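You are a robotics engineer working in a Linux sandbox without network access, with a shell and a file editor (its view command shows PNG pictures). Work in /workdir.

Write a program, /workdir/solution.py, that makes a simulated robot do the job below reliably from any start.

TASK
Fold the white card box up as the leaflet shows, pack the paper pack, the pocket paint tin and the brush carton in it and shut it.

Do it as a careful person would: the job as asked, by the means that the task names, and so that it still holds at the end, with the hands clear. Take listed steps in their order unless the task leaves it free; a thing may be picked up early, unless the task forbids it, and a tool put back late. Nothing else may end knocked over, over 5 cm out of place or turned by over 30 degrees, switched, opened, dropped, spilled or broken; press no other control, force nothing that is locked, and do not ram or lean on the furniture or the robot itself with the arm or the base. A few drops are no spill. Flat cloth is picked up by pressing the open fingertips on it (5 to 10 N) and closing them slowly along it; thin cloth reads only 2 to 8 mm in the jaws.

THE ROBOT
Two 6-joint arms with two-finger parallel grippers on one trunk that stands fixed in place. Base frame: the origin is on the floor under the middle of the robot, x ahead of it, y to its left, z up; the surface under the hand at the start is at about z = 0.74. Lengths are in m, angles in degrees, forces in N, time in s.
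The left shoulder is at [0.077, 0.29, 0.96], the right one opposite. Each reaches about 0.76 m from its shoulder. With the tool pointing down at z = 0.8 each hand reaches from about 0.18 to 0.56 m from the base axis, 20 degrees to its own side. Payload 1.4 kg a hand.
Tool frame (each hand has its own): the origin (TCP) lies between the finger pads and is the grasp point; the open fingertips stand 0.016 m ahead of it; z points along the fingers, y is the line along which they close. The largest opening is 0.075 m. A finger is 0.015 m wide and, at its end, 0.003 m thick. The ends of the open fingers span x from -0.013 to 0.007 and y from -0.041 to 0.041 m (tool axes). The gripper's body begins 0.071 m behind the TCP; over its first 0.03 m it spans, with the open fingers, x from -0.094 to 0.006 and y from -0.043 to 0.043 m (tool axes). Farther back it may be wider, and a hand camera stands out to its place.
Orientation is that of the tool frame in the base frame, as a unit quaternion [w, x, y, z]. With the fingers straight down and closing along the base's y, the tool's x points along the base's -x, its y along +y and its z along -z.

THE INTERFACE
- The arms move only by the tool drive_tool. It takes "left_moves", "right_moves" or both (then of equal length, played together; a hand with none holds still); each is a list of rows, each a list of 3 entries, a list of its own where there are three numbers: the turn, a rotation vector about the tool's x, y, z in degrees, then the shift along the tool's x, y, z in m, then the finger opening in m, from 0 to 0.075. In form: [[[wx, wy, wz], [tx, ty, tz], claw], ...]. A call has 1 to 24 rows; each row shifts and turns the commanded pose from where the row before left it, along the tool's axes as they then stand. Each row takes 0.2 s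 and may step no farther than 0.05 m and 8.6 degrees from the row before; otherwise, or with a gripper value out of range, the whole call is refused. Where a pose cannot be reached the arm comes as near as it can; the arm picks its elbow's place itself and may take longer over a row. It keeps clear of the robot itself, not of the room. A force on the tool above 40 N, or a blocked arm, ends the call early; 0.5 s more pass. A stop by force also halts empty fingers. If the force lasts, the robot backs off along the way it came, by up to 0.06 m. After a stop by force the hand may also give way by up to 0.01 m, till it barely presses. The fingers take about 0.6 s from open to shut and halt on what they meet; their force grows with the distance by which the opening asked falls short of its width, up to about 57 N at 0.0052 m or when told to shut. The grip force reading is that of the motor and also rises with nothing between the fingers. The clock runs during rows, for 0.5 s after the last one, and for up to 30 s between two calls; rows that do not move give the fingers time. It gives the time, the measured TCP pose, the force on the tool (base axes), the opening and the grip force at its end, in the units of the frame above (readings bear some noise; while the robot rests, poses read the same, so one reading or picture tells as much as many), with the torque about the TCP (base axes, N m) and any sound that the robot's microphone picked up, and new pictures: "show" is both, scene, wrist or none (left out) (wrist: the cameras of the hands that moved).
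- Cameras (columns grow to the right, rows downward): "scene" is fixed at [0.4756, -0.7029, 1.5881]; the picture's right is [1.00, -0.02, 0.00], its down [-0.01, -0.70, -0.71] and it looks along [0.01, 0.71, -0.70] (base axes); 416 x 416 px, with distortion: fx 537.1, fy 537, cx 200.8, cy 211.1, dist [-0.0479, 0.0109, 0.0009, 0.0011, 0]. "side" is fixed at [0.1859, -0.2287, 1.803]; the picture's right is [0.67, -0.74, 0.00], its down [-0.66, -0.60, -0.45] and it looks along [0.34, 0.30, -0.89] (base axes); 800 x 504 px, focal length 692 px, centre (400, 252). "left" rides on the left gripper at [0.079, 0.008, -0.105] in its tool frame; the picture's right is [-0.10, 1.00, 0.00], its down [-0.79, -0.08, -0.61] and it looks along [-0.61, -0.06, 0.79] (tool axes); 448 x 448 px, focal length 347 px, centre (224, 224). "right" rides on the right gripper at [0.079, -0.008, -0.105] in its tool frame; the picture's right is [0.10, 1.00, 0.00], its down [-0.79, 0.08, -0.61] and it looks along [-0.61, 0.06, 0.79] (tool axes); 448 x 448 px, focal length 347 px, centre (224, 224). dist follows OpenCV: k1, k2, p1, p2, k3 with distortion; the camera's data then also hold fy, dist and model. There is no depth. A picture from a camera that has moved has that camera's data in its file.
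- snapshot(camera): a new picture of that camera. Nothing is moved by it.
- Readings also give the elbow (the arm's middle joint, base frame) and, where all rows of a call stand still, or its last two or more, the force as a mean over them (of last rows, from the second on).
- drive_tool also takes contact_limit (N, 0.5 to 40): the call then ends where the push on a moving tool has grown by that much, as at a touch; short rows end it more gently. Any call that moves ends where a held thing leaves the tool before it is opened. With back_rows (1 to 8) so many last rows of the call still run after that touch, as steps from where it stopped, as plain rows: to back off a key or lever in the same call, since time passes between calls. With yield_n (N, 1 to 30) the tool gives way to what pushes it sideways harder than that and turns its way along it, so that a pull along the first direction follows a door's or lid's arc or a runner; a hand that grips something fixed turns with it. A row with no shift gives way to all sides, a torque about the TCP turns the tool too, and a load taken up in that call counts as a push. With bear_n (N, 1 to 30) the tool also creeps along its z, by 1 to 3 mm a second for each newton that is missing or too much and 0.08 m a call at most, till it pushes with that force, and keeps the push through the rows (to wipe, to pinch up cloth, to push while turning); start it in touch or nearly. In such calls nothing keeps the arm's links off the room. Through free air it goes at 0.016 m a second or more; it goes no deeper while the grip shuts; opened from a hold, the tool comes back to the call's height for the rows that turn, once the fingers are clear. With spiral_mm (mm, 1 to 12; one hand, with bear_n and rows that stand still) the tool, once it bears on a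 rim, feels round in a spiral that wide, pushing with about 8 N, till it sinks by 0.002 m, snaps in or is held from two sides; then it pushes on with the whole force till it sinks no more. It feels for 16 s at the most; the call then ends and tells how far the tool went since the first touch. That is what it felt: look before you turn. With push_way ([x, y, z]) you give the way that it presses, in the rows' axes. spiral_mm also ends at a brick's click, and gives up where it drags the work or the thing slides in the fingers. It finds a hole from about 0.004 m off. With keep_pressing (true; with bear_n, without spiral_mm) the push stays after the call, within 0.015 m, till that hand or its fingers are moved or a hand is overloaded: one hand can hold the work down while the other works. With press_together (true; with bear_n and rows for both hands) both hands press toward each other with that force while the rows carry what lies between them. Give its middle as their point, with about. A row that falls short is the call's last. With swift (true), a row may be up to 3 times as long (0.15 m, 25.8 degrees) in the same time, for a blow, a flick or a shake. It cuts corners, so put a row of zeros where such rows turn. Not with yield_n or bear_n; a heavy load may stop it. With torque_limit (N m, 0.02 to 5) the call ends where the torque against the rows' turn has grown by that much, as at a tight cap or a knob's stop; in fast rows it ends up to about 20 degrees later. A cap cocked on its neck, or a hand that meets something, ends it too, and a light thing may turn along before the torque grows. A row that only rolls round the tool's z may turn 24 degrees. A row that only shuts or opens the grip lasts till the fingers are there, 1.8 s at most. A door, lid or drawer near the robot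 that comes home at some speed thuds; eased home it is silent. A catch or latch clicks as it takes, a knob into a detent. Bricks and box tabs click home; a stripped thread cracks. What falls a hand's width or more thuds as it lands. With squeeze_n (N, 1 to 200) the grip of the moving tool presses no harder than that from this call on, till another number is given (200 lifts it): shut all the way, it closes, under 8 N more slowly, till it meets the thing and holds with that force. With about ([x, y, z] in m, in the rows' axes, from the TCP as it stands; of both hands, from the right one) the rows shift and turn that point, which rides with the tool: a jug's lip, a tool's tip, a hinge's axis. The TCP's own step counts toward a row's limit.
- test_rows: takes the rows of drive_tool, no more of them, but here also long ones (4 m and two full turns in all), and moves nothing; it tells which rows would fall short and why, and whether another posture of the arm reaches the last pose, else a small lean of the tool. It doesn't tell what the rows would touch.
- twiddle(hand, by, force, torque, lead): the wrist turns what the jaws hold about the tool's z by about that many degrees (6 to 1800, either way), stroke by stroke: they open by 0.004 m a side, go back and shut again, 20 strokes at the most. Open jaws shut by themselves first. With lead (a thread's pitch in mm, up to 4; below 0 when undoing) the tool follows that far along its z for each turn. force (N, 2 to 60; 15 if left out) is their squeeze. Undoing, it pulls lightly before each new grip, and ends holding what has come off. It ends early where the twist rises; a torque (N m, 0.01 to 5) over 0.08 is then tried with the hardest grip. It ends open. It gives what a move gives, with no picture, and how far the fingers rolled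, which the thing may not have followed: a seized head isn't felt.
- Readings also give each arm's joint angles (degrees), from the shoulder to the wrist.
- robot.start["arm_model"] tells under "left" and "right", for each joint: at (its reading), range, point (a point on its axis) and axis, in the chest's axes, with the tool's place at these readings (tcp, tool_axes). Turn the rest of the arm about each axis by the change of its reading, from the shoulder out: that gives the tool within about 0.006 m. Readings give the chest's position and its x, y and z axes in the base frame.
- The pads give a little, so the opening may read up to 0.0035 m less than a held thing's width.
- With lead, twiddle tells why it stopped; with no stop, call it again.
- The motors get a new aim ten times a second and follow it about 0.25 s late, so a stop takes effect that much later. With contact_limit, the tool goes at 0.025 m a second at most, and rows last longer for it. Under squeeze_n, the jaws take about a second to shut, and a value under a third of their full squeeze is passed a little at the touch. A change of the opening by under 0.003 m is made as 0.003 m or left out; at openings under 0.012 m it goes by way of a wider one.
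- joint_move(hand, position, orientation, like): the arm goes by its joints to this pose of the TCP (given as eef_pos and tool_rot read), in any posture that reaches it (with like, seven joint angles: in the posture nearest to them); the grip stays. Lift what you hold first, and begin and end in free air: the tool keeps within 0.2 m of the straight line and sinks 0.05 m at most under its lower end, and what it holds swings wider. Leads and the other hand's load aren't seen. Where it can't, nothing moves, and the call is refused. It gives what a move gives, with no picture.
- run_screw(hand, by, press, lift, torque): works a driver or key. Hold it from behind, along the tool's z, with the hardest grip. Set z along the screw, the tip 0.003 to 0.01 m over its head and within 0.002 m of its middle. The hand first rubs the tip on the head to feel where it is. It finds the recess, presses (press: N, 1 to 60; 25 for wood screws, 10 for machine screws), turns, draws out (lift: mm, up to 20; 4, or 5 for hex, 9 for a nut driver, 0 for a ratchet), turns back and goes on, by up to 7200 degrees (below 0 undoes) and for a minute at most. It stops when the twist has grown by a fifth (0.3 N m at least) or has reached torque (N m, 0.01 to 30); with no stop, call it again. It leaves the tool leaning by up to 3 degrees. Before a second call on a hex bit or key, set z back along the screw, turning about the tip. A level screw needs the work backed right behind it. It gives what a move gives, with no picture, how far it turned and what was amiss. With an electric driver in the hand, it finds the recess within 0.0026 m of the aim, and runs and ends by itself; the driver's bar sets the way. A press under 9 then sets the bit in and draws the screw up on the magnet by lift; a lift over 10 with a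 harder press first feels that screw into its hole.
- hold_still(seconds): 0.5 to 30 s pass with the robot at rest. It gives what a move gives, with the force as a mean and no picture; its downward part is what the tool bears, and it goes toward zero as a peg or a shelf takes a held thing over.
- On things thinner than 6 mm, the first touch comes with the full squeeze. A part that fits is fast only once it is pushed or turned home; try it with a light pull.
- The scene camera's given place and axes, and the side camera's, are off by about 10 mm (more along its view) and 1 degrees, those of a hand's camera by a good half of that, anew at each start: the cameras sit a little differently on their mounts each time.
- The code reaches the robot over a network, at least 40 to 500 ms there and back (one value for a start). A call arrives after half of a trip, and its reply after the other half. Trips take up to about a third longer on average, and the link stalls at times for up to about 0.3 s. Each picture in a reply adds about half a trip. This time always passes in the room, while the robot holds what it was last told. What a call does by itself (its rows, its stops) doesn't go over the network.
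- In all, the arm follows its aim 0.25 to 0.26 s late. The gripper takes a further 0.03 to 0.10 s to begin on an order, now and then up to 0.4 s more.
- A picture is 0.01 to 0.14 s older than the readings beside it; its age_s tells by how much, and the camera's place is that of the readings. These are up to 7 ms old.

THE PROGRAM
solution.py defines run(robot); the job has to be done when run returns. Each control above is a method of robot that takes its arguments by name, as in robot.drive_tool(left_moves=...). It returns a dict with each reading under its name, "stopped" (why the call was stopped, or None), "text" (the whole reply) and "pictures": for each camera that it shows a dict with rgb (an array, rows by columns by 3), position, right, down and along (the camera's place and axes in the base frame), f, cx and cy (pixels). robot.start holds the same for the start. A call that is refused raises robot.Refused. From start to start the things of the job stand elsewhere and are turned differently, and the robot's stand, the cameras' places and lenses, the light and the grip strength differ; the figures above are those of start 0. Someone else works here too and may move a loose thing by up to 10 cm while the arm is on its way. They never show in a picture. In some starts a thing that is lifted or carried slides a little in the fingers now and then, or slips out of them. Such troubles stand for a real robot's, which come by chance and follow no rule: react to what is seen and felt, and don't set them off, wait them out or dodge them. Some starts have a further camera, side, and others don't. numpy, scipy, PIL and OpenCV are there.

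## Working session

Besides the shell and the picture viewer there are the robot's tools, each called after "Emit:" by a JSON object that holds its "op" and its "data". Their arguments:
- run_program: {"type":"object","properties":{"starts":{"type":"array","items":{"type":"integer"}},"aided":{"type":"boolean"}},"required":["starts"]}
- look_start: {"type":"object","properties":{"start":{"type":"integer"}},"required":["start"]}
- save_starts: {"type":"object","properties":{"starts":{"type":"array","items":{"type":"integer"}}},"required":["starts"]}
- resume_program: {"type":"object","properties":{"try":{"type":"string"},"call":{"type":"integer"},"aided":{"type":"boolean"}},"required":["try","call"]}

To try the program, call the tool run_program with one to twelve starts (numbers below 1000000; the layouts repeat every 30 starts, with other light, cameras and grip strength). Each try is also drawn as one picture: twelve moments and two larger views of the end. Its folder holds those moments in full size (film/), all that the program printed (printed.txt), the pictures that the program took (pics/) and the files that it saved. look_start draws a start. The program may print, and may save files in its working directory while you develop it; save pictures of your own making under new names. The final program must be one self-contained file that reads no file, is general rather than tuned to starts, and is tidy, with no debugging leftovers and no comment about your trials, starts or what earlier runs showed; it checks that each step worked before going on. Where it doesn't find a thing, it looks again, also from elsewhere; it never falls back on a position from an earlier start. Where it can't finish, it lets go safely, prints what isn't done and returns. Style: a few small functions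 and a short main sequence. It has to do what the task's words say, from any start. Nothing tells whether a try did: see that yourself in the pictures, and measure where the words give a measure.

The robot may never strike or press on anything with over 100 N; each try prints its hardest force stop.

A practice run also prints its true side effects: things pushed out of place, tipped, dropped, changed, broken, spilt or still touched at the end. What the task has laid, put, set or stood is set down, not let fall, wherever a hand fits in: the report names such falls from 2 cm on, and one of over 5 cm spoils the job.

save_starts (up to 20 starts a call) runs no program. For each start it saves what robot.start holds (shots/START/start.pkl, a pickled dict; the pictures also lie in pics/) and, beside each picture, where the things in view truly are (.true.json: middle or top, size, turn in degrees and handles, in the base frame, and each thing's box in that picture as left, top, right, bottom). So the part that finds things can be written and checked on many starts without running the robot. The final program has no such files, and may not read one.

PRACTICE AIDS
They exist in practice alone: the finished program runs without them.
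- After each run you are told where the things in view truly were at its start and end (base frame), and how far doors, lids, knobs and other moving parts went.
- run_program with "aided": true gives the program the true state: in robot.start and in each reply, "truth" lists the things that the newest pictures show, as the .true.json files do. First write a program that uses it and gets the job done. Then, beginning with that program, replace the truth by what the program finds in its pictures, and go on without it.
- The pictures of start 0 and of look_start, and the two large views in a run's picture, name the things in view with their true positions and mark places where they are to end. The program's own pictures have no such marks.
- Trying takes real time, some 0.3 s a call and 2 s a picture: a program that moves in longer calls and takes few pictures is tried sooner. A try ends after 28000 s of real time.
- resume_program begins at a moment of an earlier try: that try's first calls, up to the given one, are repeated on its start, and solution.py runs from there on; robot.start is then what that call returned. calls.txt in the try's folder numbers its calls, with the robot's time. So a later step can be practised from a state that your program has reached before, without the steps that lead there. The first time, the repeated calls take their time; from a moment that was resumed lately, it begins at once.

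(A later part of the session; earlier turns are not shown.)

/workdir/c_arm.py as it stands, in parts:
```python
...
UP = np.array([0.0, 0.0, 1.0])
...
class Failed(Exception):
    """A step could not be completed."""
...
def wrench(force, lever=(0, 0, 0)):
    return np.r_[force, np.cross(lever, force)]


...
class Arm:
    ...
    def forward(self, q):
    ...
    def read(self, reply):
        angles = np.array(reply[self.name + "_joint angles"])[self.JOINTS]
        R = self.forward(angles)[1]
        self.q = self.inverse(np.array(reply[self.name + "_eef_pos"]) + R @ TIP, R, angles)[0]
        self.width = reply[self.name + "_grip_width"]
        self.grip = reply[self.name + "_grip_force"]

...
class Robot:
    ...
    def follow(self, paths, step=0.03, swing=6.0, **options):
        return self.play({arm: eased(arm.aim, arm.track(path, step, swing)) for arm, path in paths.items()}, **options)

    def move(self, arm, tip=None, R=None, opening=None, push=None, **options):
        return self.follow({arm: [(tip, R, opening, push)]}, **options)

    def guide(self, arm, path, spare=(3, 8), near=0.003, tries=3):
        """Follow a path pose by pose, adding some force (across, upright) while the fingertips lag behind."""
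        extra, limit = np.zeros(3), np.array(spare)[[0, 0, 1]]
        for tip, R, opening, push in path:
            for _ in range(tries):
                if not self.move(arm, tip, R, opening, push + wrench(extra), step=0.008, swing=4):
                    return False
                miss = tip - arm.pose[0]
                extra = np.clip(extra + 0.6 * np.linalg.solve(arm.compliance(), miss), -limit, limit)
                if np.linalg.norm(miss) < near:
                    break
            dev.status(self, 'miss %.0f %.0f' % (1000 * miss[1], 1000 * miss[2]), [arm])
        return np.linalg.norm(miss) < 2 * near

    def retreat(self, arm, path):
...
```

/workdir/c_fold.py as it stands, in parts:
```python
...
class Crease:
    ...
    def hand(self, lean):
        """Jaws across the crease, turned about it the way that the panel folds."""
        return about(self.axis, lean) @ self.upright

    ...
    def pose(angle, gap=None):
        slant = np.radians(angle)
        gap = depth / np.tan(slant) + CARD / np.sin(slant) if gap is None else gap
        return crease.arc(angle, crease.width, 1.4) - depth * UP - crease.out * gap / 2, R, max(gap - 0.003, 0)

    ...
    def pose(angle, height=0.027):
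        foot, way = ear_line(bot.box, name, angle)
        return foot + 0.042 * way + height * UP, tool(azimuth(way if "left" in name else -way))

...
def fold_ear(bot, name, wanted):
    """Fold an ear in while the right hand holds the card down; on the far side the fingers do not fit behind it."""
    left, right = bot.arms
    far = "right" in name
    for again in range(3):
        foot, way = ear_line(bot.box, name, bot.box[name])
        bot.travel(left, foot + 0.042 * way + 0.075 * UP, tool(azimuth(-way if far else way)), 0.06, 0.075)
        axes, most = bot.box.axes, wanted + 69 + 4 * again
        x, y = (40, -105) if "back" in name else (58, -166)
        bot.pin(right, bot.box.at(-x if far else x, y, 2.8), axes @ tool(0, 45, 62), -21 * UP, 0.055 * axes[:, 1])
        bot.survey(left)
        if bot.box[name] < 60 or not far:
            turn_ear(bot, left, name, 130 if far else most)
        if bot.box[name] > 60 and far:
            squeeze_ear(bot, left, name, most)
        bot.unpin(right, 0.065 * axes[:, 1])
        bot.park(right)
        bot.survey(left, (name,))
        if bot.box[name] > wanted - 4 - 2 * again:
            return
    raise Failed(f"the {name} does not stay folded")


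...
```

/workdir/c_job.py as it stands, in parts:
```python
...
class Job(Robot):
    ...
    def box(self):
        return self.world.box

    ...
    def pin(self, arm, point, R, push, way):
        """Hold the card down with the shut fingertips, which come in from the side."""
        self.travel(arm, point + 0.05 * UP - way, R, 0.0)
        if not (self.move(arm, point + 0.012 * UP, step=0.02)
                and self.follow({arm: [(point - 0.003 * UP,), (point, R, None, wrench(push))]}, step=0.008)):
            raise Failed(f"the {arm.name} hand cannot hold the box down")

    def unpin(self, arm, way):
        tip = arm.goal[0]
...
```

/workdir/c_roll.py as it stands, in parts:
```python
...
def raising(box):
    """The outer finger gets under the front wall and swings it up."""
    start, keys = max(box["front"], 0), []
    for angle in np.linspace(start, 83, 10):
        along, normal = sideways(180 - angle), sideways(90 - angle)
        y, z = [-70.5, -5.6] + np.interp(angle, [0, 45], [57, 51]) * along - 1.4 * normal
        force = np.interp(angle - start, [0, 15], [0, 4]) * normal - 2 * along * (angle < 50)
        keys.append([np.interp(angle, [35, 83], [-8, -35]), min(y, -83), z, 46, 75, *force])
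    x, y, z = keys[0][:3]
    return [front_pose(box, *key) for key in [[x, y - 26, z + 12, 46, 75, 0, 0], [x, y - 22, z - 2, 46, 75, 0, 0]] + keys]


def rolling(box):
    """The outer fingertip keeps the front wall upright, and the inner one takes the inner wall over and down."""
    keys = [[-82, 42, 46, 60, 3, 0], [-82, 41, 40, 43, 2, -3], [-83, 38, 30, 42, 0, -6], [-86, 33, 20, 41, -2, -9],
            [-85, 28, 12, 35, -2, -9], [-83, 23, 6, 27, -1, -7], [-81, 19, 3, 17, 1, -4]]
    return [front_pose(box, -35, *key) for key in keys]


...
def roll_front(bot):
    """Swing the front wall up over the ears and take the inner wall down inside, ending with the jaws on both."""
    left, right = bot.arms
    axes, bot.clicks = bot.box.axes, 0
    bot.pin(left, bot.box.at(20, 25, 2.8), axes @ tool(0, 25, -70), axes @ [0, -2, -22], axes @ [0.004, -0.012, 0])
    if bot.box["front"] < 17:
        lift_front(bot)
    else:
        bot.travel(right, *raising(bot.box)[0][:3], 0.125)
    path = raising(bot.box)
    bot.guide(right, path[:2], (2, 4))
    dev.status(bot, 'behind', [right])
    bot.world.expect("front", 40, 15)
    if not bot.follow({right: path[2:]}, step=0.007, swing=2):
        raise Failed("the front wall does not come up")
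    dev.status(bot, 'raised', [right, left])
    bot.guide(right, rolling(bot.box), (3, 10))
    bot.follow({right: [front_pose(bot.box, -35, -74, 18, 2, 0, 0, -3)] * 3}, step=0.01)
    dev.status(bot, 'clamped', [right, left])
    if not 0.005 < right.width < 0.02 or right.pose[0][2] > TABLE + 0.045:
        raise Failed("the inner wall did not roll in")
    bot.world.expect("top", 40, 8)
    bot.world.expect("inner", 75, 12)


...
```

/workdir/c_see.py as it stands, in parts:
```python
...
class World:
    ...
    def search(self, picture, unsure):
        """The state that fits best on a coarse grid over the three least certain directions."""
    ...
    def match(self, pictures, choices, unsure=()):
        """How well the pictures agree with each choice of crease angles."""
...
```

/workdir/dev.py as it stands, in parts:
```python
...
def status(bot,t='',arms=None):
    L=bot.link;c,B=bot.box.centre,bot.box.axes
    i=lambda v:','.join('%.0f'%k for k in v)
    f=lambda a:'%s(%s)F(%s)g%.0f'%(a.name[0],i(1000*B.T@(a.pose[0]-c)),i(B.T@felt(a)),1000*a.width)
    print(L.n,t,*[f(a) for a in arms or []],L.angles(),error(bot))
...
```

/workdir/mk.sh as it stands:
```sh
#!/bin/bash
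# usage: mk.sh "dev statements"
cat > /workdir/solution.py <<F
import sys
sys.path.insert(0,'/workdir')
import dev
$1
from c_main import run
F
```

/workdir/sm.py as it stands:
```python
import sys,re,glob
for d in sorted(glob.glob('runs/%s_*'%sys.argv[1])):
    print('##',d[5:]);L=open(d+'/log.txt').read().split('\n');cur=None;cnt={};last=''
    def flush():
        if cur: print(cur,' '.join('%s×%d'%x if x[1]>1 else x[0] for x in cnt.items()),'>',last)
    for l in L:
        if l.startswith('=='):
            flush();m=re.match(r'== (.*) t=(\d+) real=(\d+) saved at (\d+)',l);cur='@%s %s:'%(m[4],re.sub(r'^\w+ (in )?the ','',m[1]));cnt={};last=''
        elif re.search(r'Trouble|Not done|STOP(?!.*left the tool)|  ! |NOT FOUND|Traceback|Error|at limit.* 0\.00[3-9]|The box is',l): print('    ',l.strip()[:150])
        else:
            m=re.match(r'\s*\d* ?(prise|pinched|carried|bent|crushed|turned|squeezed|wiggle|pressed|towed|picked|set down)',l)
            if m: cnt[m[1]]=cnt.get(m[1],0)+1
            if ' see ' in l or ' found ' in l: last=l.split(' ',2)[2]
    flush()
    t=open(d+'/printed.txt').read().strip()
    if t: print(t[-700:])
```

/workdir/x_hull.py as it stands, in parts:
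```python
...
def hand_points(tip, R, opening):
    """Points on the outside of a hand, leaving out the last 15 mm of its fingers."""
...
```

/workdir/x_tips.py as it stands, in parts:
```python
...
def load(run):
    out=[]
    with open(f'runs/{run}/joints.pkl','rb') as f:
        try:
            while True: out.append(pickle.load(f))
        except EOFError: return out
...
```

Emit:
{"op": "run_program", "data": {"starts": [102,104,2,22], "aided": true}}

```text
start 102: the program ran to its end; ended at 481 s after 233 calls; force stops 0; side effects: none; picture: runs/109_start102/film.png
truly, at the start (base frame, m): white card box middle [0.342, 0.115, 0.741], turned -3.0 degrees; paper pack middle [0.318, -0.156, 0.748], turned 8.0 degrees; white card box inside top [0.342, 0.117, 0.743], turned -3.0 degrees; pocket paint tin middle [0.545, -0.07, 0.749], turned -37.0 degrees; brush carton middle [0.427, -0.21, 0.748], turned 120.0 degrees; white card box left side middle [0.231, 0.121, 0.741], turned to 0.0 degrees (shut 90.0, open 0.0); white card box back wall middle [0.347, 0.217, 0.741], turned to -0.0 degrees (shut 90.0, open 0.0); white card box left back ear middle [0.236, 0.222, 0.741], turned to 0.0 degrees (shut 90.0, open 0.0); white card box front wall middle [0.337, 0.013, 0.741], turned to -0.0 degrees (shut 90.0, open 0.0); white card box left front ear middle [0.226, 0.018, 0.741], turned to -0.0 degrees (shut 90.0, open 0.0); white card box right side middle [0.454, 0.109, 0.741], turned to 0.0 degrees (shut 90.0, open 0.0); white card box wall top middle [0.336, -0.015, 0.741], turned to -0.0 degrees (shut 90.0, open 0.0); white card box inner wall middle [0.334, -0.043, 0.741], turned to -0.0 degrees (shut 90.0, open 0.0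); white card box right back ear middle [0.458, 0.211, 0.741], turned to 0.0 degrees (shut 90.0, open 0.0); white card box lid middle [0.352, 0.313, 0.741], turned to 0.0 degrees (shut 90.0, open 0.0); white card box right front ear middle [0.448, 0.007, 0.741], turned to -0.0 degrees (shut 90.0, open 0.0)
truly, at the end (base frame, m): white card box middle [0.412, 0.19, 0.742], turned -1.0 degrees; paper pack middle [0.318, -0.156, 0.748], turned 8.0 degrees; white card box inside top [0.412, 0.192, 0.743], turned -1.0 degrees; pocket paint tin middle [0.516, -0.097, 0.749], turned 1.0 degrees; brush carton middle [0.427, -0.21, 0.748], turned 120.0 degrees; white card box left lid wing middle [0.314, 0.393, 0.742], turned to 0.3 degrees (shut 90.0, open 0.0); white card box lid flap middle [0.417, 0.48, 0.742], turned to 0.0 degrees (shut 90.0, open 0.0); white page block middle [0.434, 0.616, 0.801], turned 0.0 degrees; white card box left back ear middle [0.349, 0.264, 0.772], turned to 91.0 degrees (shut 90.0, open 0.0); white card box lid middle [0.415, 0.388, 0.741], turned to -0.0 degrees (shut 90.0, open 0.0); blue divider middle [0.44, 0.661, 0.801], turned 0.0 degrees; white card box back wall middle [0.413, 0.292, 0.741], turned to -0.0 degrees (shut 90.0, open 0.0); white card box left side middle [0.32, 0.192, 0.766], turned to 78.5 degrees (shut 90.0, open 0.0); brown page block middle [0.434, 0.704, 0.801], turned 0.0 degrees; slotted block middle [0.434, 0.66, 0.753], turned -90.0 degrees; white card box right lid wing middle [0.516, 0.39, 0.742], turned to 0.4 degrees (shut 90.0, open 0.0)
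truly, parts that move: white card box left side turns from 90 (shut) to 0 (open) degrees: 0 at the start, 0 to 137.4 on the way, 78.5 at the end; white card box back wall turns from 90 (shut) to 0 (open) degrees: -0 at the start, -0.5 to 0.4 on the way, -0 at the end; white card box left back ear turns from 90 (shut) to 0 (open) degrees: 0 at the start, -5.9 to 160.1 on the way, 91 at the end; white card box front wall turns from 90 (shut) to 0 (open) degrees: -0 at the start, -0 to 0.4 on the way, 0 at the end; white card box left front ear turns from 90 (shut) to 0 (open) degrees: -0 at the start, -5.9 to 0.3 on the way, -0.5 at the end; white card box right side turns from 90 (shut) to 0 (open) degrees: 0 at the start, 0 to 139.9 on the way, 75.4 at the end; white card box wall top turns from 90 (shut) to 0 (open) degrees: -0 at the start, -0 to 0.3 on the way, -0 at the end; white card box inner wall turns from 90 (shut) to 0 (open) degrees: -0 at the start, -0 to -0 on the way, 0 at the end

start 104: the program ran to its end; ended at 1183 s after 620 calls; force stops 0; side effects: none; picture: runs/109_start104/film.png
truly, at the start (base frame, m): white card box middle [0.503, 0.073, 0.741], turned 23.0 degrees; paper pack middle [0.725, -0.118, 0.748], turned -118.0 degrees; white card box inside top [0.503, 0.074, 0.743], turned 23.0 degrees; pocket paint tin middle [0.46, -0.169, 0.749], turned 161.0 degrees; brush carton middle [0.605, -0.226, 0.748], turned 26.0 degrees; white card box left back ear middle [0.361, 0.123, 0.741], turned to 0.0 degrees (shut 90.0, open 0.0); white card box left side middle [0.4, 0.029, 0.741], turned to 0.0 degrees (shut 90.0, open 0.0); white card box left lid wing middle [0.332, 0.219, 0.741], turned to 0.0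 degrees (shut 90.0, open 0.0); white card box back wall middle [0.464, 0.166, 0.741], turned to -0.0 degrees (shut 90.0, open 0.0); white card box left front ear middle [0.44, -0.065, 0.741], turned to -0.0 degrees (shut 90.0, open 0.0); white card box lid middle [0.427, 0.256, 0.741], turned to -0.0 degrees (shut 90.0, open 0.0); white card box front wall middle [0.543, -0.021, 0.741], turned to -0.0 degrees (shut 90.0, open 0.0); white card box lid flap middle [0.391, 0.34, 0.741], turned to 0.0 degrees (shut 90.0, open 0.0); white card box wall top middle [0.554, -0.047, 0.741], turned to -0.0 degrees (shut 90.0, open 0.0); white card box inner wall middle [0.564, -0.073, 0.741], turned to -0.0 degrees (shut 90.0, open 0.0); white card box right back ear middle [0.567, 0.209, 0.741], turned to 0.0 degrees (shut 90.0, open 0.0)
truly, at the end (base frame, m): white card box middle [0.412, 0.151, 0.741], turned 1.0 degrees; pocket paint tin middle [0.388, 0.125, 0.752], turned -179.0 degrees; brush carton middle [0.461, 0.155, 0.751], turned -89.0 degrees; brass thumb nut middle [0.419, 0.6, 0.746], turned -90.0 degrees; white card box left back ear middle [0.352, 0.223, 0.767], turned to 89.4 degrees (shut 90.0, open 0.0); brass thumb nut middle [0.419, 0.66, 0.746], turned -90.0 degrees; white card box back wall middle [0.411, 0.228, 0.767], turned to 87.4 degrees (shut 90.0, open 0.0); white card box left lid wing middle [0.33, 0.153, 0.773], turned to 88.8 degrees (shut 90.0, open 0.0); white card box left side middle [0.325, 0.149, 0.767], turned to 89.5 degrees (shut 90.0, open 0.0); white card box right back ear middle [0.47, 0.225, 0.767], turned to 89.4 degrees (shut 90.0, open 0.0); white card box lid middle [0.412, 0.158, 0.792], turned to 92.1 degrees (shut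 90.0, open 0.0); white page block middle [0.584, 0.566, 0.801], turned 0.0 degrees; blue divider middle [0.59, 0.611, 0.801], turned 0.0 degrees
truly, parts that move: white card box left back ear turns from 90 (shut) to 0 (open) degrees: 0 at the start, -1.7 to 159.9 on the way, 89.4 at the end; white card box left side turns from 90 (shut) to 0 (open) degrees: 0 at the start, 0 to 135.2 on the way, 89.5 at the end; white card box left lid wing turns from 90 (shut) to 0 (open) degrees: 0 at the start, 0 to 153.6 on the way, 88.8 at the end; white card box back wall turns from 90 (shut) to 0 (open) degrees: -0 at the start, -1.3 to 90.5 on the way, 87.4 at the end; white card box left front ear turns from 90 (shut) to 0 (open) degrees: -0 at the start, -1.7 to 154.3 on the way, 89.6 at the end; white card box lid turns from 90 (shut) to 0 (open) degrees: -0 at the start, -1 to 92.3 on the way, 92.1 at the end; white card box front wall turns from 90 (shut) to 0 (open) degrees: -0 at the start, -0.9 to 91.5 on the way, 89.5 at the end; white card box lid flap turns from 90 (shut) to 0 (open) degrees: 0 at the start, 0 to 130.4 on the way, 87.5 at the end

start 2: the program ran to its end; ended at 896 s after 483 calls; force stops 0; side effects: none; picture: runs/109_start2/film.png
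truly, at the start (base frame, m): white card box middle [0.55, 0.294, 0.741], turned 35.0 degrees; paper pack middle [0.544, -0.012, 0.748], turned -94.0 degrees; white card box inside top [0.549, 0.296, 0.743], turned 35.0 degrees; pocket paint tin middle [0.433, 0.028, 0.749], turned 117.0 degrees; brush carton middle [0.703, -0.062, 0.748], turned 9.0 degrees; white card box left back ear middle [0.4, 0.314, 0.741], turned to 0.0 degrees (shut 90.0, open 0.0); white card box left side middle [0.458, 0.231, 0.741], turned to 0.0 degrees (shut 90.0, open 0.0); white card box left lid wing middle [0.352, 0.402, 0.741], turned to 0.0 degrees (shut 90.0, open 0.0); white card box back wall middle [0.492, 0.378, 0.741], turned to -0.0 degrees (shut 90.0, open 0.0); white card box left front ear middle [0.516, 0.147, 0.741], turned to -0.0 degrees (shut 90.0, open 0.0); white card box lid middle [0.437, 0.457, 0.741], turned to -0.0 degrees (shut 90.0, open 0.0); white card box lid flap middle [0.384, 0.533, 0.741], turned to 0.0 degrees (shut 90.0, open 0.0); white card box front wall middle [0.608, 0.211, 0.741], turned to -0.0 degrees (shut 90.0, open 0.0); white card box wall top middle [0.624, 0.187, 0.741], turned to -0.0 degrees (shut 90.0, open 0.0); white card box right back ear middle [0.584, 0.441, 0.741], turned to 0.0 degrees (shut 90.0, open 0.0); white card box right lid wing middle [0.518, 0.518, 0.741], turned to 0.0 degrees (shut 90.0, open 0.0)
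truly, at the end (base frame, m): white card box middle [0.409, 0.201, 0.742], turned -4.0 degrees; paper pack middle [0.496, -0.237, 0.748], turned 180.0 degrees; white card box inside top [0.409, 0.203, 0.743], turned -4.0 degrees; pocket paint tin middle [0.424, -0.125, 0.749], turned 0.0 degrees; brush carton middle [0.703, -0.062, 0.748], turned 9.0 degrees; white card box left lid wing middle [0.323, 0.41, 0.742], turned to 0.0 degrees (shut 90.0, open 0.0); white card box left back ear middle [0.329, 0.281, 0.779], turned to 89.6 degrees (shut 90.0, open 0.0); white card box lid flap middle [0.431, 0.491, 0.742], turned to 0.1 degrees (shut 90.0, open 0.0); white card box lid middle [0.424, 0.399, 0.742], turned to -0.0 degrees (shut 90.0, open 0.0); white card box left side middle [0.304, 0.209, 0.759], turned to 43.2 degrees (shut 90.0, open 0.0); white card box back wall middle [0.416, 0.303, 0.742], turned to 0.0 degrees (shut 90.0, open 0.0); white card box right lid wing middle [0.525, 0.394, 0.742], turned to 0.5 degrees (shut 90.0, open 0.0); white card box left front ear middle [0.319, 0.141, 0.779], turned to 103.0 degrees (shut 90.0, open 0.0); white card box right back ear middle [0.5, 0.27, 0.779], turned to 84.7 degrees (shut 90.0, open 0.0); white card box inner wall middle [0.404, 0.134, 0.808], turned to 71.9 degrees (shut 90.0, open 0.0); white card box wall top middle [0.402, 0.113, 0.794], turned to 3.6 degrees (shut 90.0, open 0.0)
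truly, parts that move: white card box left back ear turns from 90 (shut) to 0 (open) degrees: 0 at the start, -10 to 160.1 on the way, 89.6 at the end; white card box left side turns from 90 (shut) to 0 (open) degrees: 0 at the start, 0 to 139.4 on the way, 43.2 at the end; white card box left lid wing turns from 90 (shut) to 0 (open) degrees: 0 at the start, 0 to 0 on the way, 0 at the end; white card box back wall turns from 90 (shut) to 0 (open) degrees: -0 at the start, -0.8 to 0.7 on the way, 0 at the end; white card box left front ear turns from 90 (shut) to 0 (open) degrees: -0 at the start, -10 to 166.8 on the way, 103 at the end; white card box lid turns from 90 (shut) to 0 (open) degrees: -0 at the start, -0.1 to 0.1 on the way, -0 at the end; white card box lid flap turns from 90 (shut) to 0 (open) degrees: 0 at the start, 0 to 0.1 on the way, 0.1 at the end; white card box front wall turns from 90 (shut) to 0 (open) degrees: -0 at the start, -0.4 to 131.8 on the way, 76.3 at the end

start 22: the program ran to its end; ended at 1226 s after 623 calls; force stops 0; side effects: none; picture: runs/109_start22/film.png
truly, at the start (base frame, m): white card box middle [0.505, 0.028, 0.741], turned 20.0 degrees; paper pack middle [0.567, -0.235, 0.748], turned -63.0 degrees; white card box inside top [0.504, 0.03, 0.743], turned 20.0 degrees; pocket paint tin middle [0.429, -0.227, 0.749], turned 159.0 degrees; brush carton middle [0.698, -0.277, 0.748], turned 180.0 degrees; white card box left front ear middle [0.434, -0.106, 0.741], turned to -0.0 degrees (shut 90.0, open 0.0); white card box left back ear middle [0.366, 0.086, 0.741], turned to 0.0 degrees (shut 90.0, open 0.0); white card box left side middle [0.399, -0.009, 0.741], turned to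 0.0 degrees (shut 90.0, open 0.0); white card box left lid wing middle [0.342, 0.184, 0.741], turned to 0.0 degrees (shut 90.0, open 0.0); white card box inner wall middle [0.558, -0.121, 0.741], turned to 0.0 degrees (shut 90.0, open 0.0); white card box wall top middle [0.548, -0.095, 0.741], turned to -0.0 degrees (shut 90.0, open 0.0); white card box front wall middle [0.539, -0.068, 0.741], turned to -0.0 degrees (shut 90.0, open 0.0); white card box back wall middle [0.47, 0.124, 0.741], turned to -0.0 degrees (shut 90.0, open 0.0); white card box lid middle [0.438, 0.215, 0.741], turned to 0.0 degrees (shut 90.0, open 0.0); white card box lid flap middle [0.407, 0.301, 0.741], turned to 0.0 degrees (shut 90.0, open 0.0); white card box right back ear middle [0.576, 0.161, 0.741], turned to 0.0 degrees (shut 90.0, open 0.0)
truly, at the end (base frame, m): white card box middle [0.41, 0.145, 0.741], turned 0.0 degrees; paper pack middle [0.383, 0.181, 0.751], turned -1.0 degrees; white card box inside top [0.41, 0.147, 0.743], turned 0.0 degrees; pocket paint tin middle [0.386, 0.119, 0.752], turned 179.0 degrees; brush carton middle [0.457, 0.145, 0.751], turned 89.0 degrees; white card box left back ear middle [0.352, 0.218, 0.767], turned to 90.4 degrees (shut 90.0, open 0.0); white card box back wall middle [0.41, 0.223, 0.767], turned to 87.6 degrees (shut 90.0, open 0.0); white card box left side middle [0.323, 0.146, 0.767], turned to 89.7 degrees (shut 90.0, open 0.0); white card box right back ear middle [0.469, 0.217, 0.767], turned to 90.5 degrees (shut 90.0, open 0.0); white card box lid middle [0.41, 0.152, 0.791], turned to 92.6 degrees (shut 90.0, open 0.0); white page block middle [0.584, 0.566, 0.801], turned 0.0 degrees; blue divider middle [0.59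, 0.611, 0.801], turned 0.0 degrees
truly, parts that move: white card box left front ear turns from 90 (shut) to 0 (open) degrees: -0 at the start, -9.8 to 153.9 on the way, 89.6 at the end; white card box left back ear turns from 90 (shut) to 0 (open) degrees: 0 at the start, -9.8 to 160.6 on the way, 90.4 at the end; white card box left side turns from 90 (shut) to 0 (open) degrees: 0 at the start, 0 to 139.3 on the way, 89.7 at the end; white card box left lid wing turns from 90 (shut) to 0 (open) degrees: 0 at the start, 0 to 149.6 on the way, 87.9 at the end; white card box inner wall turns from 90 (shut) to 0 (open) degrees: 0 at the start, 0 to 123.6 on the way, 95.2 at the end; white card box wall top turns from 90 (shut) to 0 (open) degrees: -0 at the start, -0.1 to 89.6 on the way, 84 at the end; white card box front wall turns from 90 (shut) to 0 (open) degrees: -0 at the start, -2.7 to 92.1 on the way, 89.5 at the end; white card box back wall turns from 90 (shut) to 0 (open) degrees: -0 at the start, -1.3 to 90.5 on the way, 87.6 at the end
```

```bash
cd /workdir; cat > sm2.py <<'E'
import sys,re,glob
for d in sorted(glob.glob('runs/%s_*'%sys.argv[1])):
    print('##',d[5:]);cur='';shown=None
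    for l in open(d+'/log.txt').read().split('\n'):
        if l.startswith('=='): m=re.match(r'== (.*) t=(\d+) real=(\d+) saved at (\d+)',l);cur='@%s %s'%(m[4],m[1])
        elif re.search(r'Trouble|Not done|STOP(?!.*left the tool)|  ! (?!.*heard: a click)|NOT FOUND|Traceback|Error|at limit.* 0\.00[3-9]|The box is',l):
            if shown!=cur: print(cur);shown=cur
            print('    ',l.strip()[:130])
    t=open(d+'/printed.txt').read().strip()
    if t: print(t[-700:])
E
python3 sm2.py 109
```

```text
## 109_start102
@179 fold the right front ear
     ! 195 right hand out of reach, approached as far as the arm can: row 6 (row 6: the arm would meet the robot's body; short by 0.013
     Trouble: the right hand cannot hold the box down
     ! 210 right hand out of reach, approached as far as the arm can: row 6 (row 6: the arm would meet the robot's body; short by 0.023
     Trouble: the right hand cannot hold the box down
     ! 225 right hand out of reach, approached as far as the arm can: row 6 (row 6: the arm would meet the robot's body; short by 0.024
     Trouble: the right hand cannot hold the box down
     Not done: fold the right front ear, fold the left front ear, crease the inner wall, roll in the front wall, fold the wings and fla
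## 109_start104
@292 roll in the front wall
     ! 337 heard: click, click
@580 shut the box
     The box is folded, packed and shut.
## 109_start2
@335 roll in the front wall
     Trouble: the inner wall did not roll in
     Trouble: the inner wall did not roll in
     Trouble: the inner wall did not roll in
     Not done: roll in the front wall, fold the wings and flap, pack the paper pack, pack the paint tin, pack the brush carton, shut th
## 109_start22
@291 roll in the front wall
     ! 338 heard: click, click
@582 shut the box
     The box is folded, packed and shut.
```

```bash
cd /workdir && grep -A12 "== fold the right front" runs/109_start102/log.txt | cut -c1-130; grep -B8 -A32 "== roll in" runs/109_start2/log.txt | cut -c1-150
```

```text
== fold the right front ear t=366 real=331 saved at 179
183 see L 78/78 at 391 200 1  | 10 3 0 t0
186 pinched 30 gf56 l(-89,27,21)F(-0,1,3)g2 L=89 R=75 RB=96 | 8 2 0 t1
187 carried l(-74,26,22)F(-1,2,6)g2  | 23 -3 -2 t1
190 see L 78/79 at 405 194 -1  | 9 3 0 t0
  ! 195 right hand out of reach, approached as far as the arm can: row 6 (row 6: the arm would meet the robot's body; short by 0.0
Trouble: the right hand cannot hold the box down
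205 see at 404 193 -1  | 10 4 0 t0
  ! 210 right hand out of reach, approached as far as the arm can: row 6 (row 6: the arm would meet the robot's body; short by 0.0
Trouble: the right hand cannot hold the box down
220 see at 404 192 -1  | 10 3 0 t0
  ! 225 right hand out of reach, approached as far as the arm can: row 6 (row 6: the arm would meet the robot's body; short by 0.0
Trouble: the right hand cannot hold the box down
  prise 67/67 gf11 z1 lean 27 g58/43 gf7 [14.2, 43.0] guess 28
315 see inner 20/17 at 384 222 9  | 10 -9 -2 t0
  prise 67/67 gf9 z1 lean 27 g56/42 gf7 [11.5, 52.5] guess 31
324 see inner 27/22 at 379 228 10  | 10 -9 -1 t0
327 pinched 19 gf6 l(-16,-137,36)F(0,0,-0)g3 L=81 LF=87 top=15 inner=71 | 12 -15 -1 t0
328 carried l(-24,-154,34)F(-0,-1,-2)g3  | 30 -29 -10 t0
330 bent 130 l(-22,-110,26)F(0,-0,-0)g2 top=11 inner=119 | 3 -5 0 t0
335 see inner 69/65 at 410 196 -1  | 10 -10 -1 t0
== roll in the front wall t=662 real=632 saved at 335
343 see at 411 197 -1  | 9 -11 -1 t0
345 pinched r(-11,-132,27)F(-0,-0,1)g2 top=7 inner=80 | 9 -11 -1 t0
346 lifted r(-10,-114,68)F(-0,-1,7)g2 front=47 top=3 inner=38 | 9 -11 -1 t0
347 lowered r(-10,-128,49)F(1,0,-1)g40 front=21 inner=61 | 9 -11 -1 t0
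350 miss 1 2 r(-10,-123,49)F(0,-0,1)g75  | 9 -11 -1 t0
351 miss -1 -2 r(-6,-116,39)F(3,5,-4)g75  | 9 -11 -1 t0
351 behind r(-6,-116,39)F(3,5,-4)g75  | 9 -11 -1 t0
352 raised r(-27,-53,80)F(-1,4,-1)g75 l(16,24,1)F(-1,-1,-21)g0 front=88 RF=90 | 8 -11 -1 t0
355 miss -6 -11 r(-32,-55,75)F(1,3,-3)g60 LF=93 RF=94 | 8 -10 -2 t0
358 miss -7 -10 r(-32,-58,65)F(4,7,-15)g42 LF=119 front=94 RF=106 | 8 -10 -2 t0
361 miss -6 -12 r(-32,-59,60)F(4,5,-21)g42  | 8 -10 -2 t0
364 miss -15 -14 r(-30,-52,54)F(4,-1,-22)g42 L=65 LF=149 front=107 RB=92 R=65 RF=149 | 8 -10 -2 t0
367 miss -17 -18 r(-30,-51,49)F(4,-2,-23)g34 L=59 front=111 R=59 | 8 -10 -2 t0
370 miss -20 -23 r(-29,-49,48)F(5,-2,-21)g27 L=52 LF=154 front=116 RB=89 R=56 RF=160 inner=64 | 8 -10 -2 t0
373 miss -22 -30 r(-27,-50,49)F(5,-2,-19)g17 top=7 inner=77 | 8 -10 -2 t0
374 clamped r(-27,-52,51)F(1,-1,-9)g5 l(16,25,1)F(-1,-1,-20)g0 LF=167 top=3 RF=168 inner=134 | 8 -10 -2 t0
Trouble: the inner wall did not roll in
385 see front 72/68 at 409 198 -1  | 6 -10 -3 t0
393 miss 1 1 r(-31,-89,80)F(1,3,-2)g75 L=65 LF=99 front=68 R=65 RF=99 inner=82 | 5 -11 -3 t0
395 miss 0 0 r(-29,-84,67)F(3,5,-4)g75  | 5 -11 -3 t0
395 behind r(-29,-84,67)F(3,5,-4)g75  | 5 -11 -3 t0
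396 raised r(-32,-55,74)F(-0,3,-1)g75 l(16,24,1)F(-0,-2,-22)g0 LF=103 front=84 RF=103 inner=76 | 5 -11 -3 t0
399 miss -4 -3 r(-36,-57,67)F(0,2,-1)g60 L=68 LF=106 front=89 R=68 RF=106 inner=73 | 5 -10 -3 t0
402 miss -2 1 r(-38,-64,53)F(2,3,-8)g43 inner=76 | 5 -10 -3 t0
405 miss -3 -2 r(-36,-62,51)F(3,-1,-11)g44 L=73 LF=116 front=94 R=73 RF=116 | 5 -10 -3 t0
408 miss -6 -9 r(-36,-61,49)F(4,-3,-18)g41 L=76 LF=122 front=97 top=7 R=76 RF=122 | 5 -11 -3 t0
411 miss -7 -16 r(-37,-61,47)F(5,-0,-24)g37 inner=78 | 5 -10 -3 t0
414 miss -10 -26 r(-37,-59,51)F(6,4,-23)g32 L=78 top=3 R=78 inner=85 | 5 -10 -3 t0
417 miss -17 -36 r(-38,-56,55)F(7,5,-21)g31  | 6 -10 -3 t0
418 clamped r(-37,-56,56)F(4,0,-10)g31 l(16,25,1)F(-0,-1,-21)g0  | 6 -10 -3 t0
Trouble: the inner wall did not roll in
429 see front 65/61 at 411 225 -1  | 11 -10 -2 t0
```

```bash
cd /workdir && python3 x_tips.py 109_start102 190 191 197 1 2>&1 | tail; grep "! 195" runs/109_start102/log.txt; cat x_tips.py | head -30; grep -h "robot's body" runs/0[89]*/log.txt runs/10*/log.txt | grep right | cut -c1-20,75-170 | head
```

```text
191 tips -220,-692,230   -163,-643,229 lean 0 goal -191,-668,230 q-aim [0.1 0.1 0.2 0.1 0.1 0.1] F 1,2,-1 gf 0.0
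192 tips -59,-226,97   -59,-226,97 lean 41 goal -58,-221,100 q-aim [-0.5  0.1  0.4  0.4 -0.1 -0.4] F 0,-0,2 gf 41.7
193 tips -60,-225,50   -60,-225,50 lean 41 goal -58,-221,53 q-aim [-0.3  0.2  0.4  0.2 -0.1  0.1] F 0,-1,2 gf 41.5
194 tips -57,-168,13   -57,-168,13 lean 41 goal -58,-166,15 q-aim [-0.3  0.2 -0.1  0.3 -0.1 -0.2] F -2,-2,2 gf 41.1
195 tips -65,-171,-4   -65,-171,-4 lean 40 goal -58,-166,3 q-aim [-0.1  0.3 -0.2  2.4 -0.3  0.4] F 3,4,12 gf 41.2
196 tips -65,-171,-4   -65,-171,-4 lean 40 goal -65,-171,-4 q-aim [-0.   0.  -0.1  0.2 -0.1 -0.1] F 1,2,13 gf 41.1
197 tips -65,-171,-4   -65,-171,-4 lean 40 goal -65,-171,-4 q-aim [-0.   0.  -0.1  0.2 -0.1 -0.1] F 1,2,14 gf 41.1
  ! 195 right hand out of reach, approached as far as the arm can: row 6 (row 6: the arm would meet the robot's body; short by 0.013 m and 3.0 degrees)
"""usage: x_tips.py run state_run:n first last arm"""
import sys,pickle
from c_main import *
def load(run):
    out=[]
    with open(f'runs/{run}/joints.pkl','rb') as f:
        try:
            while True: out.append(pickle.load(f))
        except EOFError: return out
def setup(run,see):
    class L: start=pickle.load(open('shots/%d/start.pkl'%(int(run.split('start')[1])%30),'rb'))
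    bot=Job(L());bot.world.publish(pickle.load(open(f'runs/{run}/see_{see:03d}.pkl','rb'))[1]);return bot
if __name__=='__main__':
    run,see,a,b,k=sys.argv[1],*map(int,sys.argv[2:]);bot=setup(run,see);arm=bot.arms[k]
    i=lambda v:','.join('%.0f'%x for x in v)
    for n,A in load(run):
        if a<=n<=b:
            aim,sent,q,h,push,w,g,F=A[k];p,R=arm.true_pose(q);z=bot.box.axes.T@R[:,2]
            print(n,'tips',i(bot.box.local(p-R[:,1]*w/2)),' ',i(bot.box.local(p+R[:,1]*w/2)),'lean %.0f'%np.degrees(np.arctan2(z[1],-z[2])),'goal',i(bot.box.local(arm.true_pose(aim)[0])),'q-aim',np.round(q-aim,1),'F',i(F),'gf',g)
  ! 740 right hand o(row 13: the arm would meet the robot's body; short by 0.003 m and 5.0 degrees)
  ! 747 right hand o(row 19: the arm would meet the robot's body; short by 0.01 m and 4.0 degrees)
  ! 754 right hand o(row 19: the arm would meet the robot's body; short by 0.012 m and 5.0 degrees)
  ! 342 right hand orow 4: the arm would meet the robot's body; short by 0.012 m and 2.0 degrees)
  ! 562 right hand orow 4: the arm would meet the robot's body; short by 0.013 m and 2.0 degrees)
  ! 376 right hand orow 4: the arm would meet the robot's body; short by 0.007 m and 1.0 degrees)
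  ! 714 right hand orow 4: the arm would meet the robot's body; short by 0.029 m and 5.0 degrees)
  ! 578 right hand orow 4: the arm would meet the robot's body; short by 0.017 m and 3.0 degrees)
  ! 610 right hand orow 4: the arm would meet the robot's body; short by 0.016 m and 2.0 degrees)
  ! 195 right hand orow 6: the arm would meet the robot's body; short by 0.013 m and 3.0 degrees)
```

```bash
cd /workdir && cat > t_k.py <<'E'
from x_tips import *
from x_hull import *
import glob,re
for run in sorted(glob.glob('runs/10[0-35-9]_*'))+sorted(glob.glob('runs/09[5-9]_*')):
    run=run[5:]
    try: J=load(run);log=open(f'runs/{run}/log.txt').read()
    except Exception: continue
    class L: start=pickle.load(open('shots/%d/start.pkl'%(int(run.split('start')[1])%30),'rb'))
    bot=Job(L());bad={(int(a),b) for a,b in re.findall(r"! (\d+) (\w+) hand.*robot's body",log)};out=[]
    for n,A in J:
        for arm,j in zip(bot.arms,A):
            p=hand_points(*arm.forward(j[1])[:2],j[5]);p=p[p[:,2]<0.87]
            if len(p):
                k=p[:,0].argmin();out.append((round(1000*p[k,0]),round(1000*p[k,1]),round(1000*p[k,2]),arm.name[0],n,'BAD' if (n,arm.name) in bad else ''))
    seen=set();o=[]
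    for r in sorted(out):
        key=(r[0]//8,r[1]//30,r[2]//30,r[3],r[5])
        if key not in seen and (r[0]<195 or r[5]): o.append(r);seen.add(key);seen.add(key[:4]+('',))
    print(run,*[','.join(map(str,r)) for r in o[:7]])
E
python3 t_k.py
```

```text
100_start2
100_start27 172,-30,762,r,169, 180,-73,774,r,191, 182,125,798,r,343, 187,119,799,r,579, 191,-54,868,r,471,
100_start4 180,-156,865,r,561, 180,-58,755,r,204, 188,-66,774,r,226, 188,82,805,r,379,
100_start7 161,104,809,r,714,BAD 168,-18,773,r,188, 168,139,804,r,376,BAD 175,-63,785,r,210, 177,114,823,r,713, 191,-34,863,r,727, 192,126,855,r,710,
101_start10
102_start10 165,98,807,r,610,BAD 176,110,818,r,577, 192,-38,855,r,616,
105_start102 147,56,805,l,19,BAD 148,61,797,l,65,BAD 152,57,806,l,47,BAD 166,53,819,l,18,BAD 177,54,851,l,20, 186,81,870,l,31, 191,93,868,l,15,
105_start104 175,-24,768,r,160, 183,-70,780,r,182,
106_start102 143,-84,773,r,185, 157,-25,769,r,163,
106_start104 150,-116,757,r,202, 174,-25,766,r,169,
106_start2 151,-117,757,r,253, 175,-60,757,r,204, 183,-60,757,r,226,
106_start22 163,-123,757,r,192, 176,-66,758,r,170,
107_start104
108_start104
109_start102 156,-73,789,r,210,BAD 163,-20,775,r,162,
109_start104 168,-106,774,r,202, 175,104,804,r,587, 182,-20,771,r,169, 186,133,803,r,354, 187,118,819,r,586, 189,78,821,r,588,
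109_start2 179,-103,773,r,236, 187,-53,760,r,214, 190,178,790,l,319,
109_start22 182,-109,772,r,192, 188,89,808,r,355, 190,93,807,r,589, 191,-59,760,r,170, 194,30,825,r,590,
095_start10 162,-22,769,r,171, 165,132,803,r,342,BAD 169,-65,781,r,193, 180,110,831,r,470, 182,114,860,r,471, 190,44,817,r,307, 194,52,820,r,304,
095_start21
096_start10
097_start10
098_start10
099_start10 165,98,807,r,562,BAD 181,108,820,r,561,
```

```bash
cd /workdir && for r in 109_start104 109_start22 100_start4 100_start7 100_start27 095_start10 105_start104; do echo $r; grep -A22 "== roll in" runs/$r/log.txt | grep -E "behind|raised|miss|clamped" | tail -n +3 | sed -E 's/^[0-9]+ //; s/\|.*//; s/ l\(.*g0//; s/[LR][FB]?=[0-9]+ //g; s/miss //; s/r\([-0-9]+,/(/; s/F\([-0-9]+,/F(/' | tr '\n' ';'; echo; done
```

```text
109_start104
behind (-119,36)F(5,-4)g75  ;raised (-60,75)F(6,-2)g75 front=77 ;-1 -5 (-60,68)F(2,-1)g60 front=85 ;-2 1 (-64,54)F(5,-9)g43 inner=74 ;-1 1 (-64,48)F(2,-13)g44 front=88 inner=85 ;-2 -2 (-65,42)F(-1,-16)g41 front=91 top=8 inner=93 ;3 11 (-71,21)F(-5,-5)g36 top=28 inner=118 ;1 3 (-70,22)F(-4,-2)g27 inner=123 ;-2 -2 (-71,21)F(-2,-1)g18 top=39 ;clamped (-74,20)F(0,-5)g8 top=56 ;
109_start22
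behind (-117,40)F(5,-3)g75  ;raised (-58,76)F(5,-2)g75 front=81 ;-1 -3 (-60,67)F(2,-0)g60 front=87 ;-1 -0 (-64,55)F(4,-9)g43 inner=70 ;-1 -0 (-64,49)F(2,-13)g44 inner=79 front=92 ;-1 -6 (-66,46)F(0,-18)g41 inner=85 top=12 ;-4 -12 (-64,44)F(3,-24)g35 inner=94 ;-2 19 (-68,6)F(-3,-3)g27 inner=121 top=36 ;-1 10 (-72,9)F(-3,5)g17 top=49 ;clamped (-75,8)F(-1,-1)g9 top=57 ;
100_start4
behind (-118,39)F(5,-4)g75  ;raised (-55,75)F(4,0)g75 front=84 ;-2 -2 (-59,66)F(2,-0)g60  ;-0 3 (-65,52)F(4,-8)g43 top=5 inner=84 ;0 -2 (-65,50)F(1,-10)g43 front=88 ;-1 -7 (-65,47)F(-0,-17)g41 front=92 inner=91 ;-3 10 (-64,22)F(-1,-16)g36 top=20 inner=119 ;1 17 (-70,8)F(-4,-1)g27 top=34 inner=123 ;0 8 (-73,12)F(-3,6)g16 top=49 ;clamped (-75,11)F(-1,-1)g9 top=57 ;
100_start7
behind (-117,40)F(5,-4)g75  ;raised (-55,76)F(3,0)g75 front=85 ;-1 -1 (-60,65)F(-2,3)g60  ;-1 2 (-64,53)F(2,-5)g43 front=88 top=9 inner=72 ;2 2 (-67,47)F(2,-10)g43 inner=85 ;3 2 (-69,38)F(0,-14)g41 top=13 inner=100 ;-3 2 (-65,29)F(-2,-11)g35 top=21 inner=109 ;-1 3 (-68,21)F(-3,-6)g27 top=33 inner=118 ;-2 -1 (-71,21)F(-1,-3)g16 top=43 inner=123 ;clamped (-74,20)F(0,-4)g9 top=55 ;
100_start27
behind (-119,37)F(6,-5)g75  ;raised (-59,74)F(5,-1)g75 front=80 ;-0 -3 (-61,66)F(3,-1)g60 front=85 ;-3 -1 (-63,56)F(6,-10)g43 front=90 inner=73 ;-1 -0 (-64,49)F(2,-13)g43 top=4 inner=85 ;0 0 (-67,40)F(0,-15)g41 top=10 inner=101 ;-3 3 (-65,29)F(-2,-11)g36 top=19 inner=112 ;0 9 (-70,15)F(-3,-2)g26 top=34 inner=124 ;-2 3 (-71,16)F(-2,1)g17 top=47 inner=121 ;clamped (-74,15)F(-0,-3)g8 top=57 ;
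095_start10
behind (-119,36)F(5,-4)g75  ;raised (-54,79)F(4,-1)g75 front=87 ;-3 -2 (-59,66)F(2,-0)g60  ;-2 2 (-64,53)F(3,-7)g43 top=7 inner=74 ;3 5 (-68,43)F(1,-11)g43 inner=94 ;5 1 (-71,39)F(-1,-14)g41 front=90 top=14 inner=105 ;-2 1 (-66,31)F(-3,-10)g35 top=19 inner=111 ;-1 3 (-69,21)F(-3,-5)g27 top=32 inner=121 ;-3 -1 (-69,20)F(-2,-3)g18 top=42 ;clamped (-72,20)F(0,-5)g9 top=55 inner=124 ;
105_start104
```

```bash
cd /workdir && python3 - <<'E'
s=open('c_roll.py').read()
s=s.replace("np.interp(angle, [0, 45], [57, 51]) * along","np.interp(angle, [15, 42], [55, 44]) * along")
s=s.replace("* normal - 2 * along * (angle < 50)","* normal - (3 if angle < 55 else 1) * along")
s=s.replace("keys = [[-82, 42, 46, 60, 3, 0],","keys = [[-82, 40, 46, 60, 3, 0],")
s=s.replace('''    if not bot.follow({right: path[2:]}, step=0.007, swing=2):
        raise Failed("the front wall does not come up")
    dev.status(bot, 'raised', [right, left])
    bot.guide(right, rolling(bot.box), (3, 10))
''','''    bot.follow({right: path[2:]}, step=0.007, swing=2)
    dev.status(bot, 'raised', [right, left])
    path = rolling(bot.box)
    if bot.guide(right, path[:1], (3, 4)) > 0.009:
        raise Failed("the front wall does not come up")
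    bot.guide(right, path[1:], (3, 10))
''')
open('c_roll.py','w').write(s)
s=open('c_arm.py').read()
s=s.replace("        return np.linalg.norm(miss) < 2 * near\n","        return np.linalg.norm(miss)\n")
s=s.replace('"""Follow a path pose by pose, adding some force (across, upright) while the fingertips lag behind."""','"""Follow a path, adding some force (across, upright) while the fingertips lag; gives their last miss."""')
open('c_arm.py','w').write(s)
s=open('c_fold.py').read()
s=s.replace('''        x, y = (40, -105) if "back" in name else (58, -166)
        bot.pin(right, bot.box.at(-x if far else x, y, 2.8), axes''','''        x, y = (-30 if far else 40, -105) if "back" in name else (-42 if far else 58, -164)
        bot.pin(right, bot.box.at(x, y, 2.8), axes''')
open('c_fold.py','w').write(s)
s=open('c_job.py').read()
s=s.replace('''        if not (self.move(arm, point + 0.012 * UP, step=0.02)
                and self.follow({arm: [(point - 0.003 * UP,), (point, R, None, wrench(push))]}, step=0.008)):
''','''        self.move(arm, point + 0.012 * UP, step=0.02)
        self.follow({arm: [(point - 0.003 * UP, R), (point, R, None, wrench(push))]}, step=0.008)
        miss = arm.pose[0] - point
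        if miss[2] > 0.008 or np.linalg.norm(miss) > 0.025:
''')
open('c_job.py','w').write(s)
E
grep -n "guide(" c_*.py; ./mk.sh "dev.RESUME=('109_start2',335)"
```

```text
c_arm.py:293:    def guide(self, arm, path, spare=(3, 8), near=0.003, tries=3):
c_roll.py:63:    bot.guide(right, path[:2], (2, 4))
c_roll.py:69:    if bot.guide(right, path[:1], (3, 4)) > 0.009:
c_roll.py:71:    bot.guide(right, path[1:], (3, 10))
```

Emit:
{"op": "resume_program", "data": {"try": "109_start2", "call": 335, "aided": true}}

```text
start 2: the program ran to its end; ended at 851 s after 105 calls; force stops 0; side effects: none; picture: runs/110_start2/film.png
truly, at the start (base frame, m): white card box middle [0.55, 0.294, 0.741], turned 35.0 degrees; paper pack middle [0.544, -0.012, 0.748], turned -94.0 degrees; white card box inside top [0.549, 0.296, 0.743], turned 35.0 degrees; pocket paint tin middle [0.433, 0.028, 0.749], turned 117.0 degrees; brush carton middle [0.703, -0.062, 0.748], turned 9.0 degrees; white card box left back ear middle [0.4, 0.314, 0.741], turned to 0.0 degrees (shut 90.0, open 0.0); white card box left side middle [0.458, 0.231, 0.741], turned to 0.0 degrees (shut 90.0, open 0.0); white card box left lid wing middle [0.352, 0.402, 0.741], turned to 0.0 degrees (shut 90.0, open 0.0); white card box back wall middle [0.492, 0.378, 0.741], turned to -0.0 degrees (shut 90.0, open 0.0); white card box left front ear middle [0.516, 0.147, 0.741], turned to -0.0 degrees (shut 90.0, open 0.0); white card box lid middle [0.437, 0.457, 0.741], turned to -0.0 degrees (shut 90.0, open 0.0); white card box lid flap middle [0.384, 0.533, 0.741], turned to 0.0 degrees (shut 90.0, open 0.0); white card box front wall middle [0.608, 0.211, 0.741], turned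 to -0.0 degrees (shut 90.0, open 0.0); white card box wall top middle [0.624, 0.187, 0.741], turned to -0.0 degrees (shut 90.0, open 0.0); white card box right back ear middle [0.584, 0.441, 0.741], turned to 0.0 degrees (shut 90.0, open 0.0); white card box right lid wing middle [0.518, 0.518, 0.741], turned to 0.0 degrees (shut 90.0, open 0.0)
truly, at the end (base frame, m): white card box middle [0.41, 0.227, 0.742], turned -11.0 degrees; paper pack middle [0.496, -0.237, 0.748], turned 180.0 degrees; white card box inside top [0.41, 0.229, 0.743], turned -11.0 degrees; pocket paint tin middle [0.424, -0.125, 0.749], turned 0.0 degrees; brush carton middle [0.703, -0.062, 0.748], turned 9.0 degrees; white card box left lid wing middle [0.349, 0.444, 0.742], turned to 0.0 degrees (shut 90.0, open 0.0); white card box left back ear middle [0.362, 0.311, 0.771], turned to 89.6 degrees (shut 90.0, open 0.0); white card box left side middle [0.321, 0.245, 0.766], turned to 81.1 degrees (shut 90.0, open 0.0); white card box lid middle [0.448, 0.422, 0.742], turned to -0.1 degrees (shut 90.0, open 0.0); white card box lid flap middle [0.465, 0.512, 0.742], turned to 0.1 degrees (shut 90.0, open 0.0); white card box back wall middle [0.429, 0.327, 0.742], turned to 0.1 degrees (shut 90.0, open 0.0); white card box right back ear middle [0.489, 0.287, 0.773], turned to 88.2 degrees (shut 90.0, open 0.0); white card box left front ear middle [0.335, 0.166, 0.771], turned to 87.3 degrees (shut 90.0, open 0.0); white card box right lid wing middle [0.548, 0.406, 0.742], turned to 0.5 degrees (shut 90.0, open 0.0); white card box inner wall middle [0.387, 0.112, 0.798], turned to 65.7 degrees (shut 90.0, open 0.0); white card box right side middle [0.501, 0.21, 0.766], turned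 to 75.0 degrees (shut 90.0, open 0.0)
truly, parts that move: white card box left back ear turns from 90 (shut) to 0 (open) degrees: 0 at the start, -10 to 160.1 on the way, 89.6 at the end; white card box left side turns from 90 (shut) to 0 (open) degrees: 0 at the start, 0 to 139.4 on the way, 81.1 at the end; white card box left lid wing turns from 90 (shut) to 0 (open) degrees: 0 at the start, 0 to 0 on the way, 0 at the end; white card box back wall turns from 90 (shut) to 0 (open) degrees: -0 at the start, -0.8 to 2.1 on the way, 0.1 at the end; white card box left front ear turns from 90 (shut) to 0 (open) degrees: -0 at the start, -10 to 154.1 on the way, 87.3 at the end; white card box lid turns from 90 (shut) to 0 (open) degrees: -0 at the start, -0.4 to 1.5 on the way, -0.1 at the end; white card box lid flap turns from 90 (shut) to 0 (open) degrees: 0 at the start, 0 to 0.1 on the way, 0.1 at the end; white card box front wall turns from 90 (shut) to 0 (open) degrees: -0 at the start, -0.4 to 67.2 on the way, 34.5 at the end
```

```bash
cd /workdir && cat > rl.sh <<'E'
for r in runs/$1_*; do echo $r; grep -A26 "== roll in" $r/log.txt | grep -E "behind|raised|miss|clamped" | tail -n +4 | sed -E 's/^[0-9]+ //; s/\|.*//; s/ l\(.*g0//; s/[LR][FB]?=[0-9]+ //g; s/miss //; s/r\([-0-9]+,/(/; s/F\([-0-9]+,/F(/' | tr '\n' ';'; echo; done
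E
bash rl.sh 110; python3 sm.py 110 | cut -c1-140
```

```text
runs/110_start2
raised (-68,56)F(5,-1)g75 front=53 ;9 12 (-70,49)F(-1,7)g60  ;2 3 (-115,54)F(2,-1)g75 ;-2 -3 (-107,46)F(3,-3)g75  ;behind (-107,46)F(3,-3)g75  ;raised (-65,60)F(5,-0)g75 front=62 ;7 7 (-68,54)F(0,5)g60  ;
## 110_start2
     Trouble: the front wall does not come up
     Trouble: the front wall does not come up
     Trouble: the front wall does not come up
     Not done: roll in the front wall, fold the wings and flap, pack the paper pack, pack the paint tin, pack the brush carton, shut the box
@335 front wall: pinched×3 carried×2 > L 81/81 at 403 202 -1  | 10 -10 -1 t0
```

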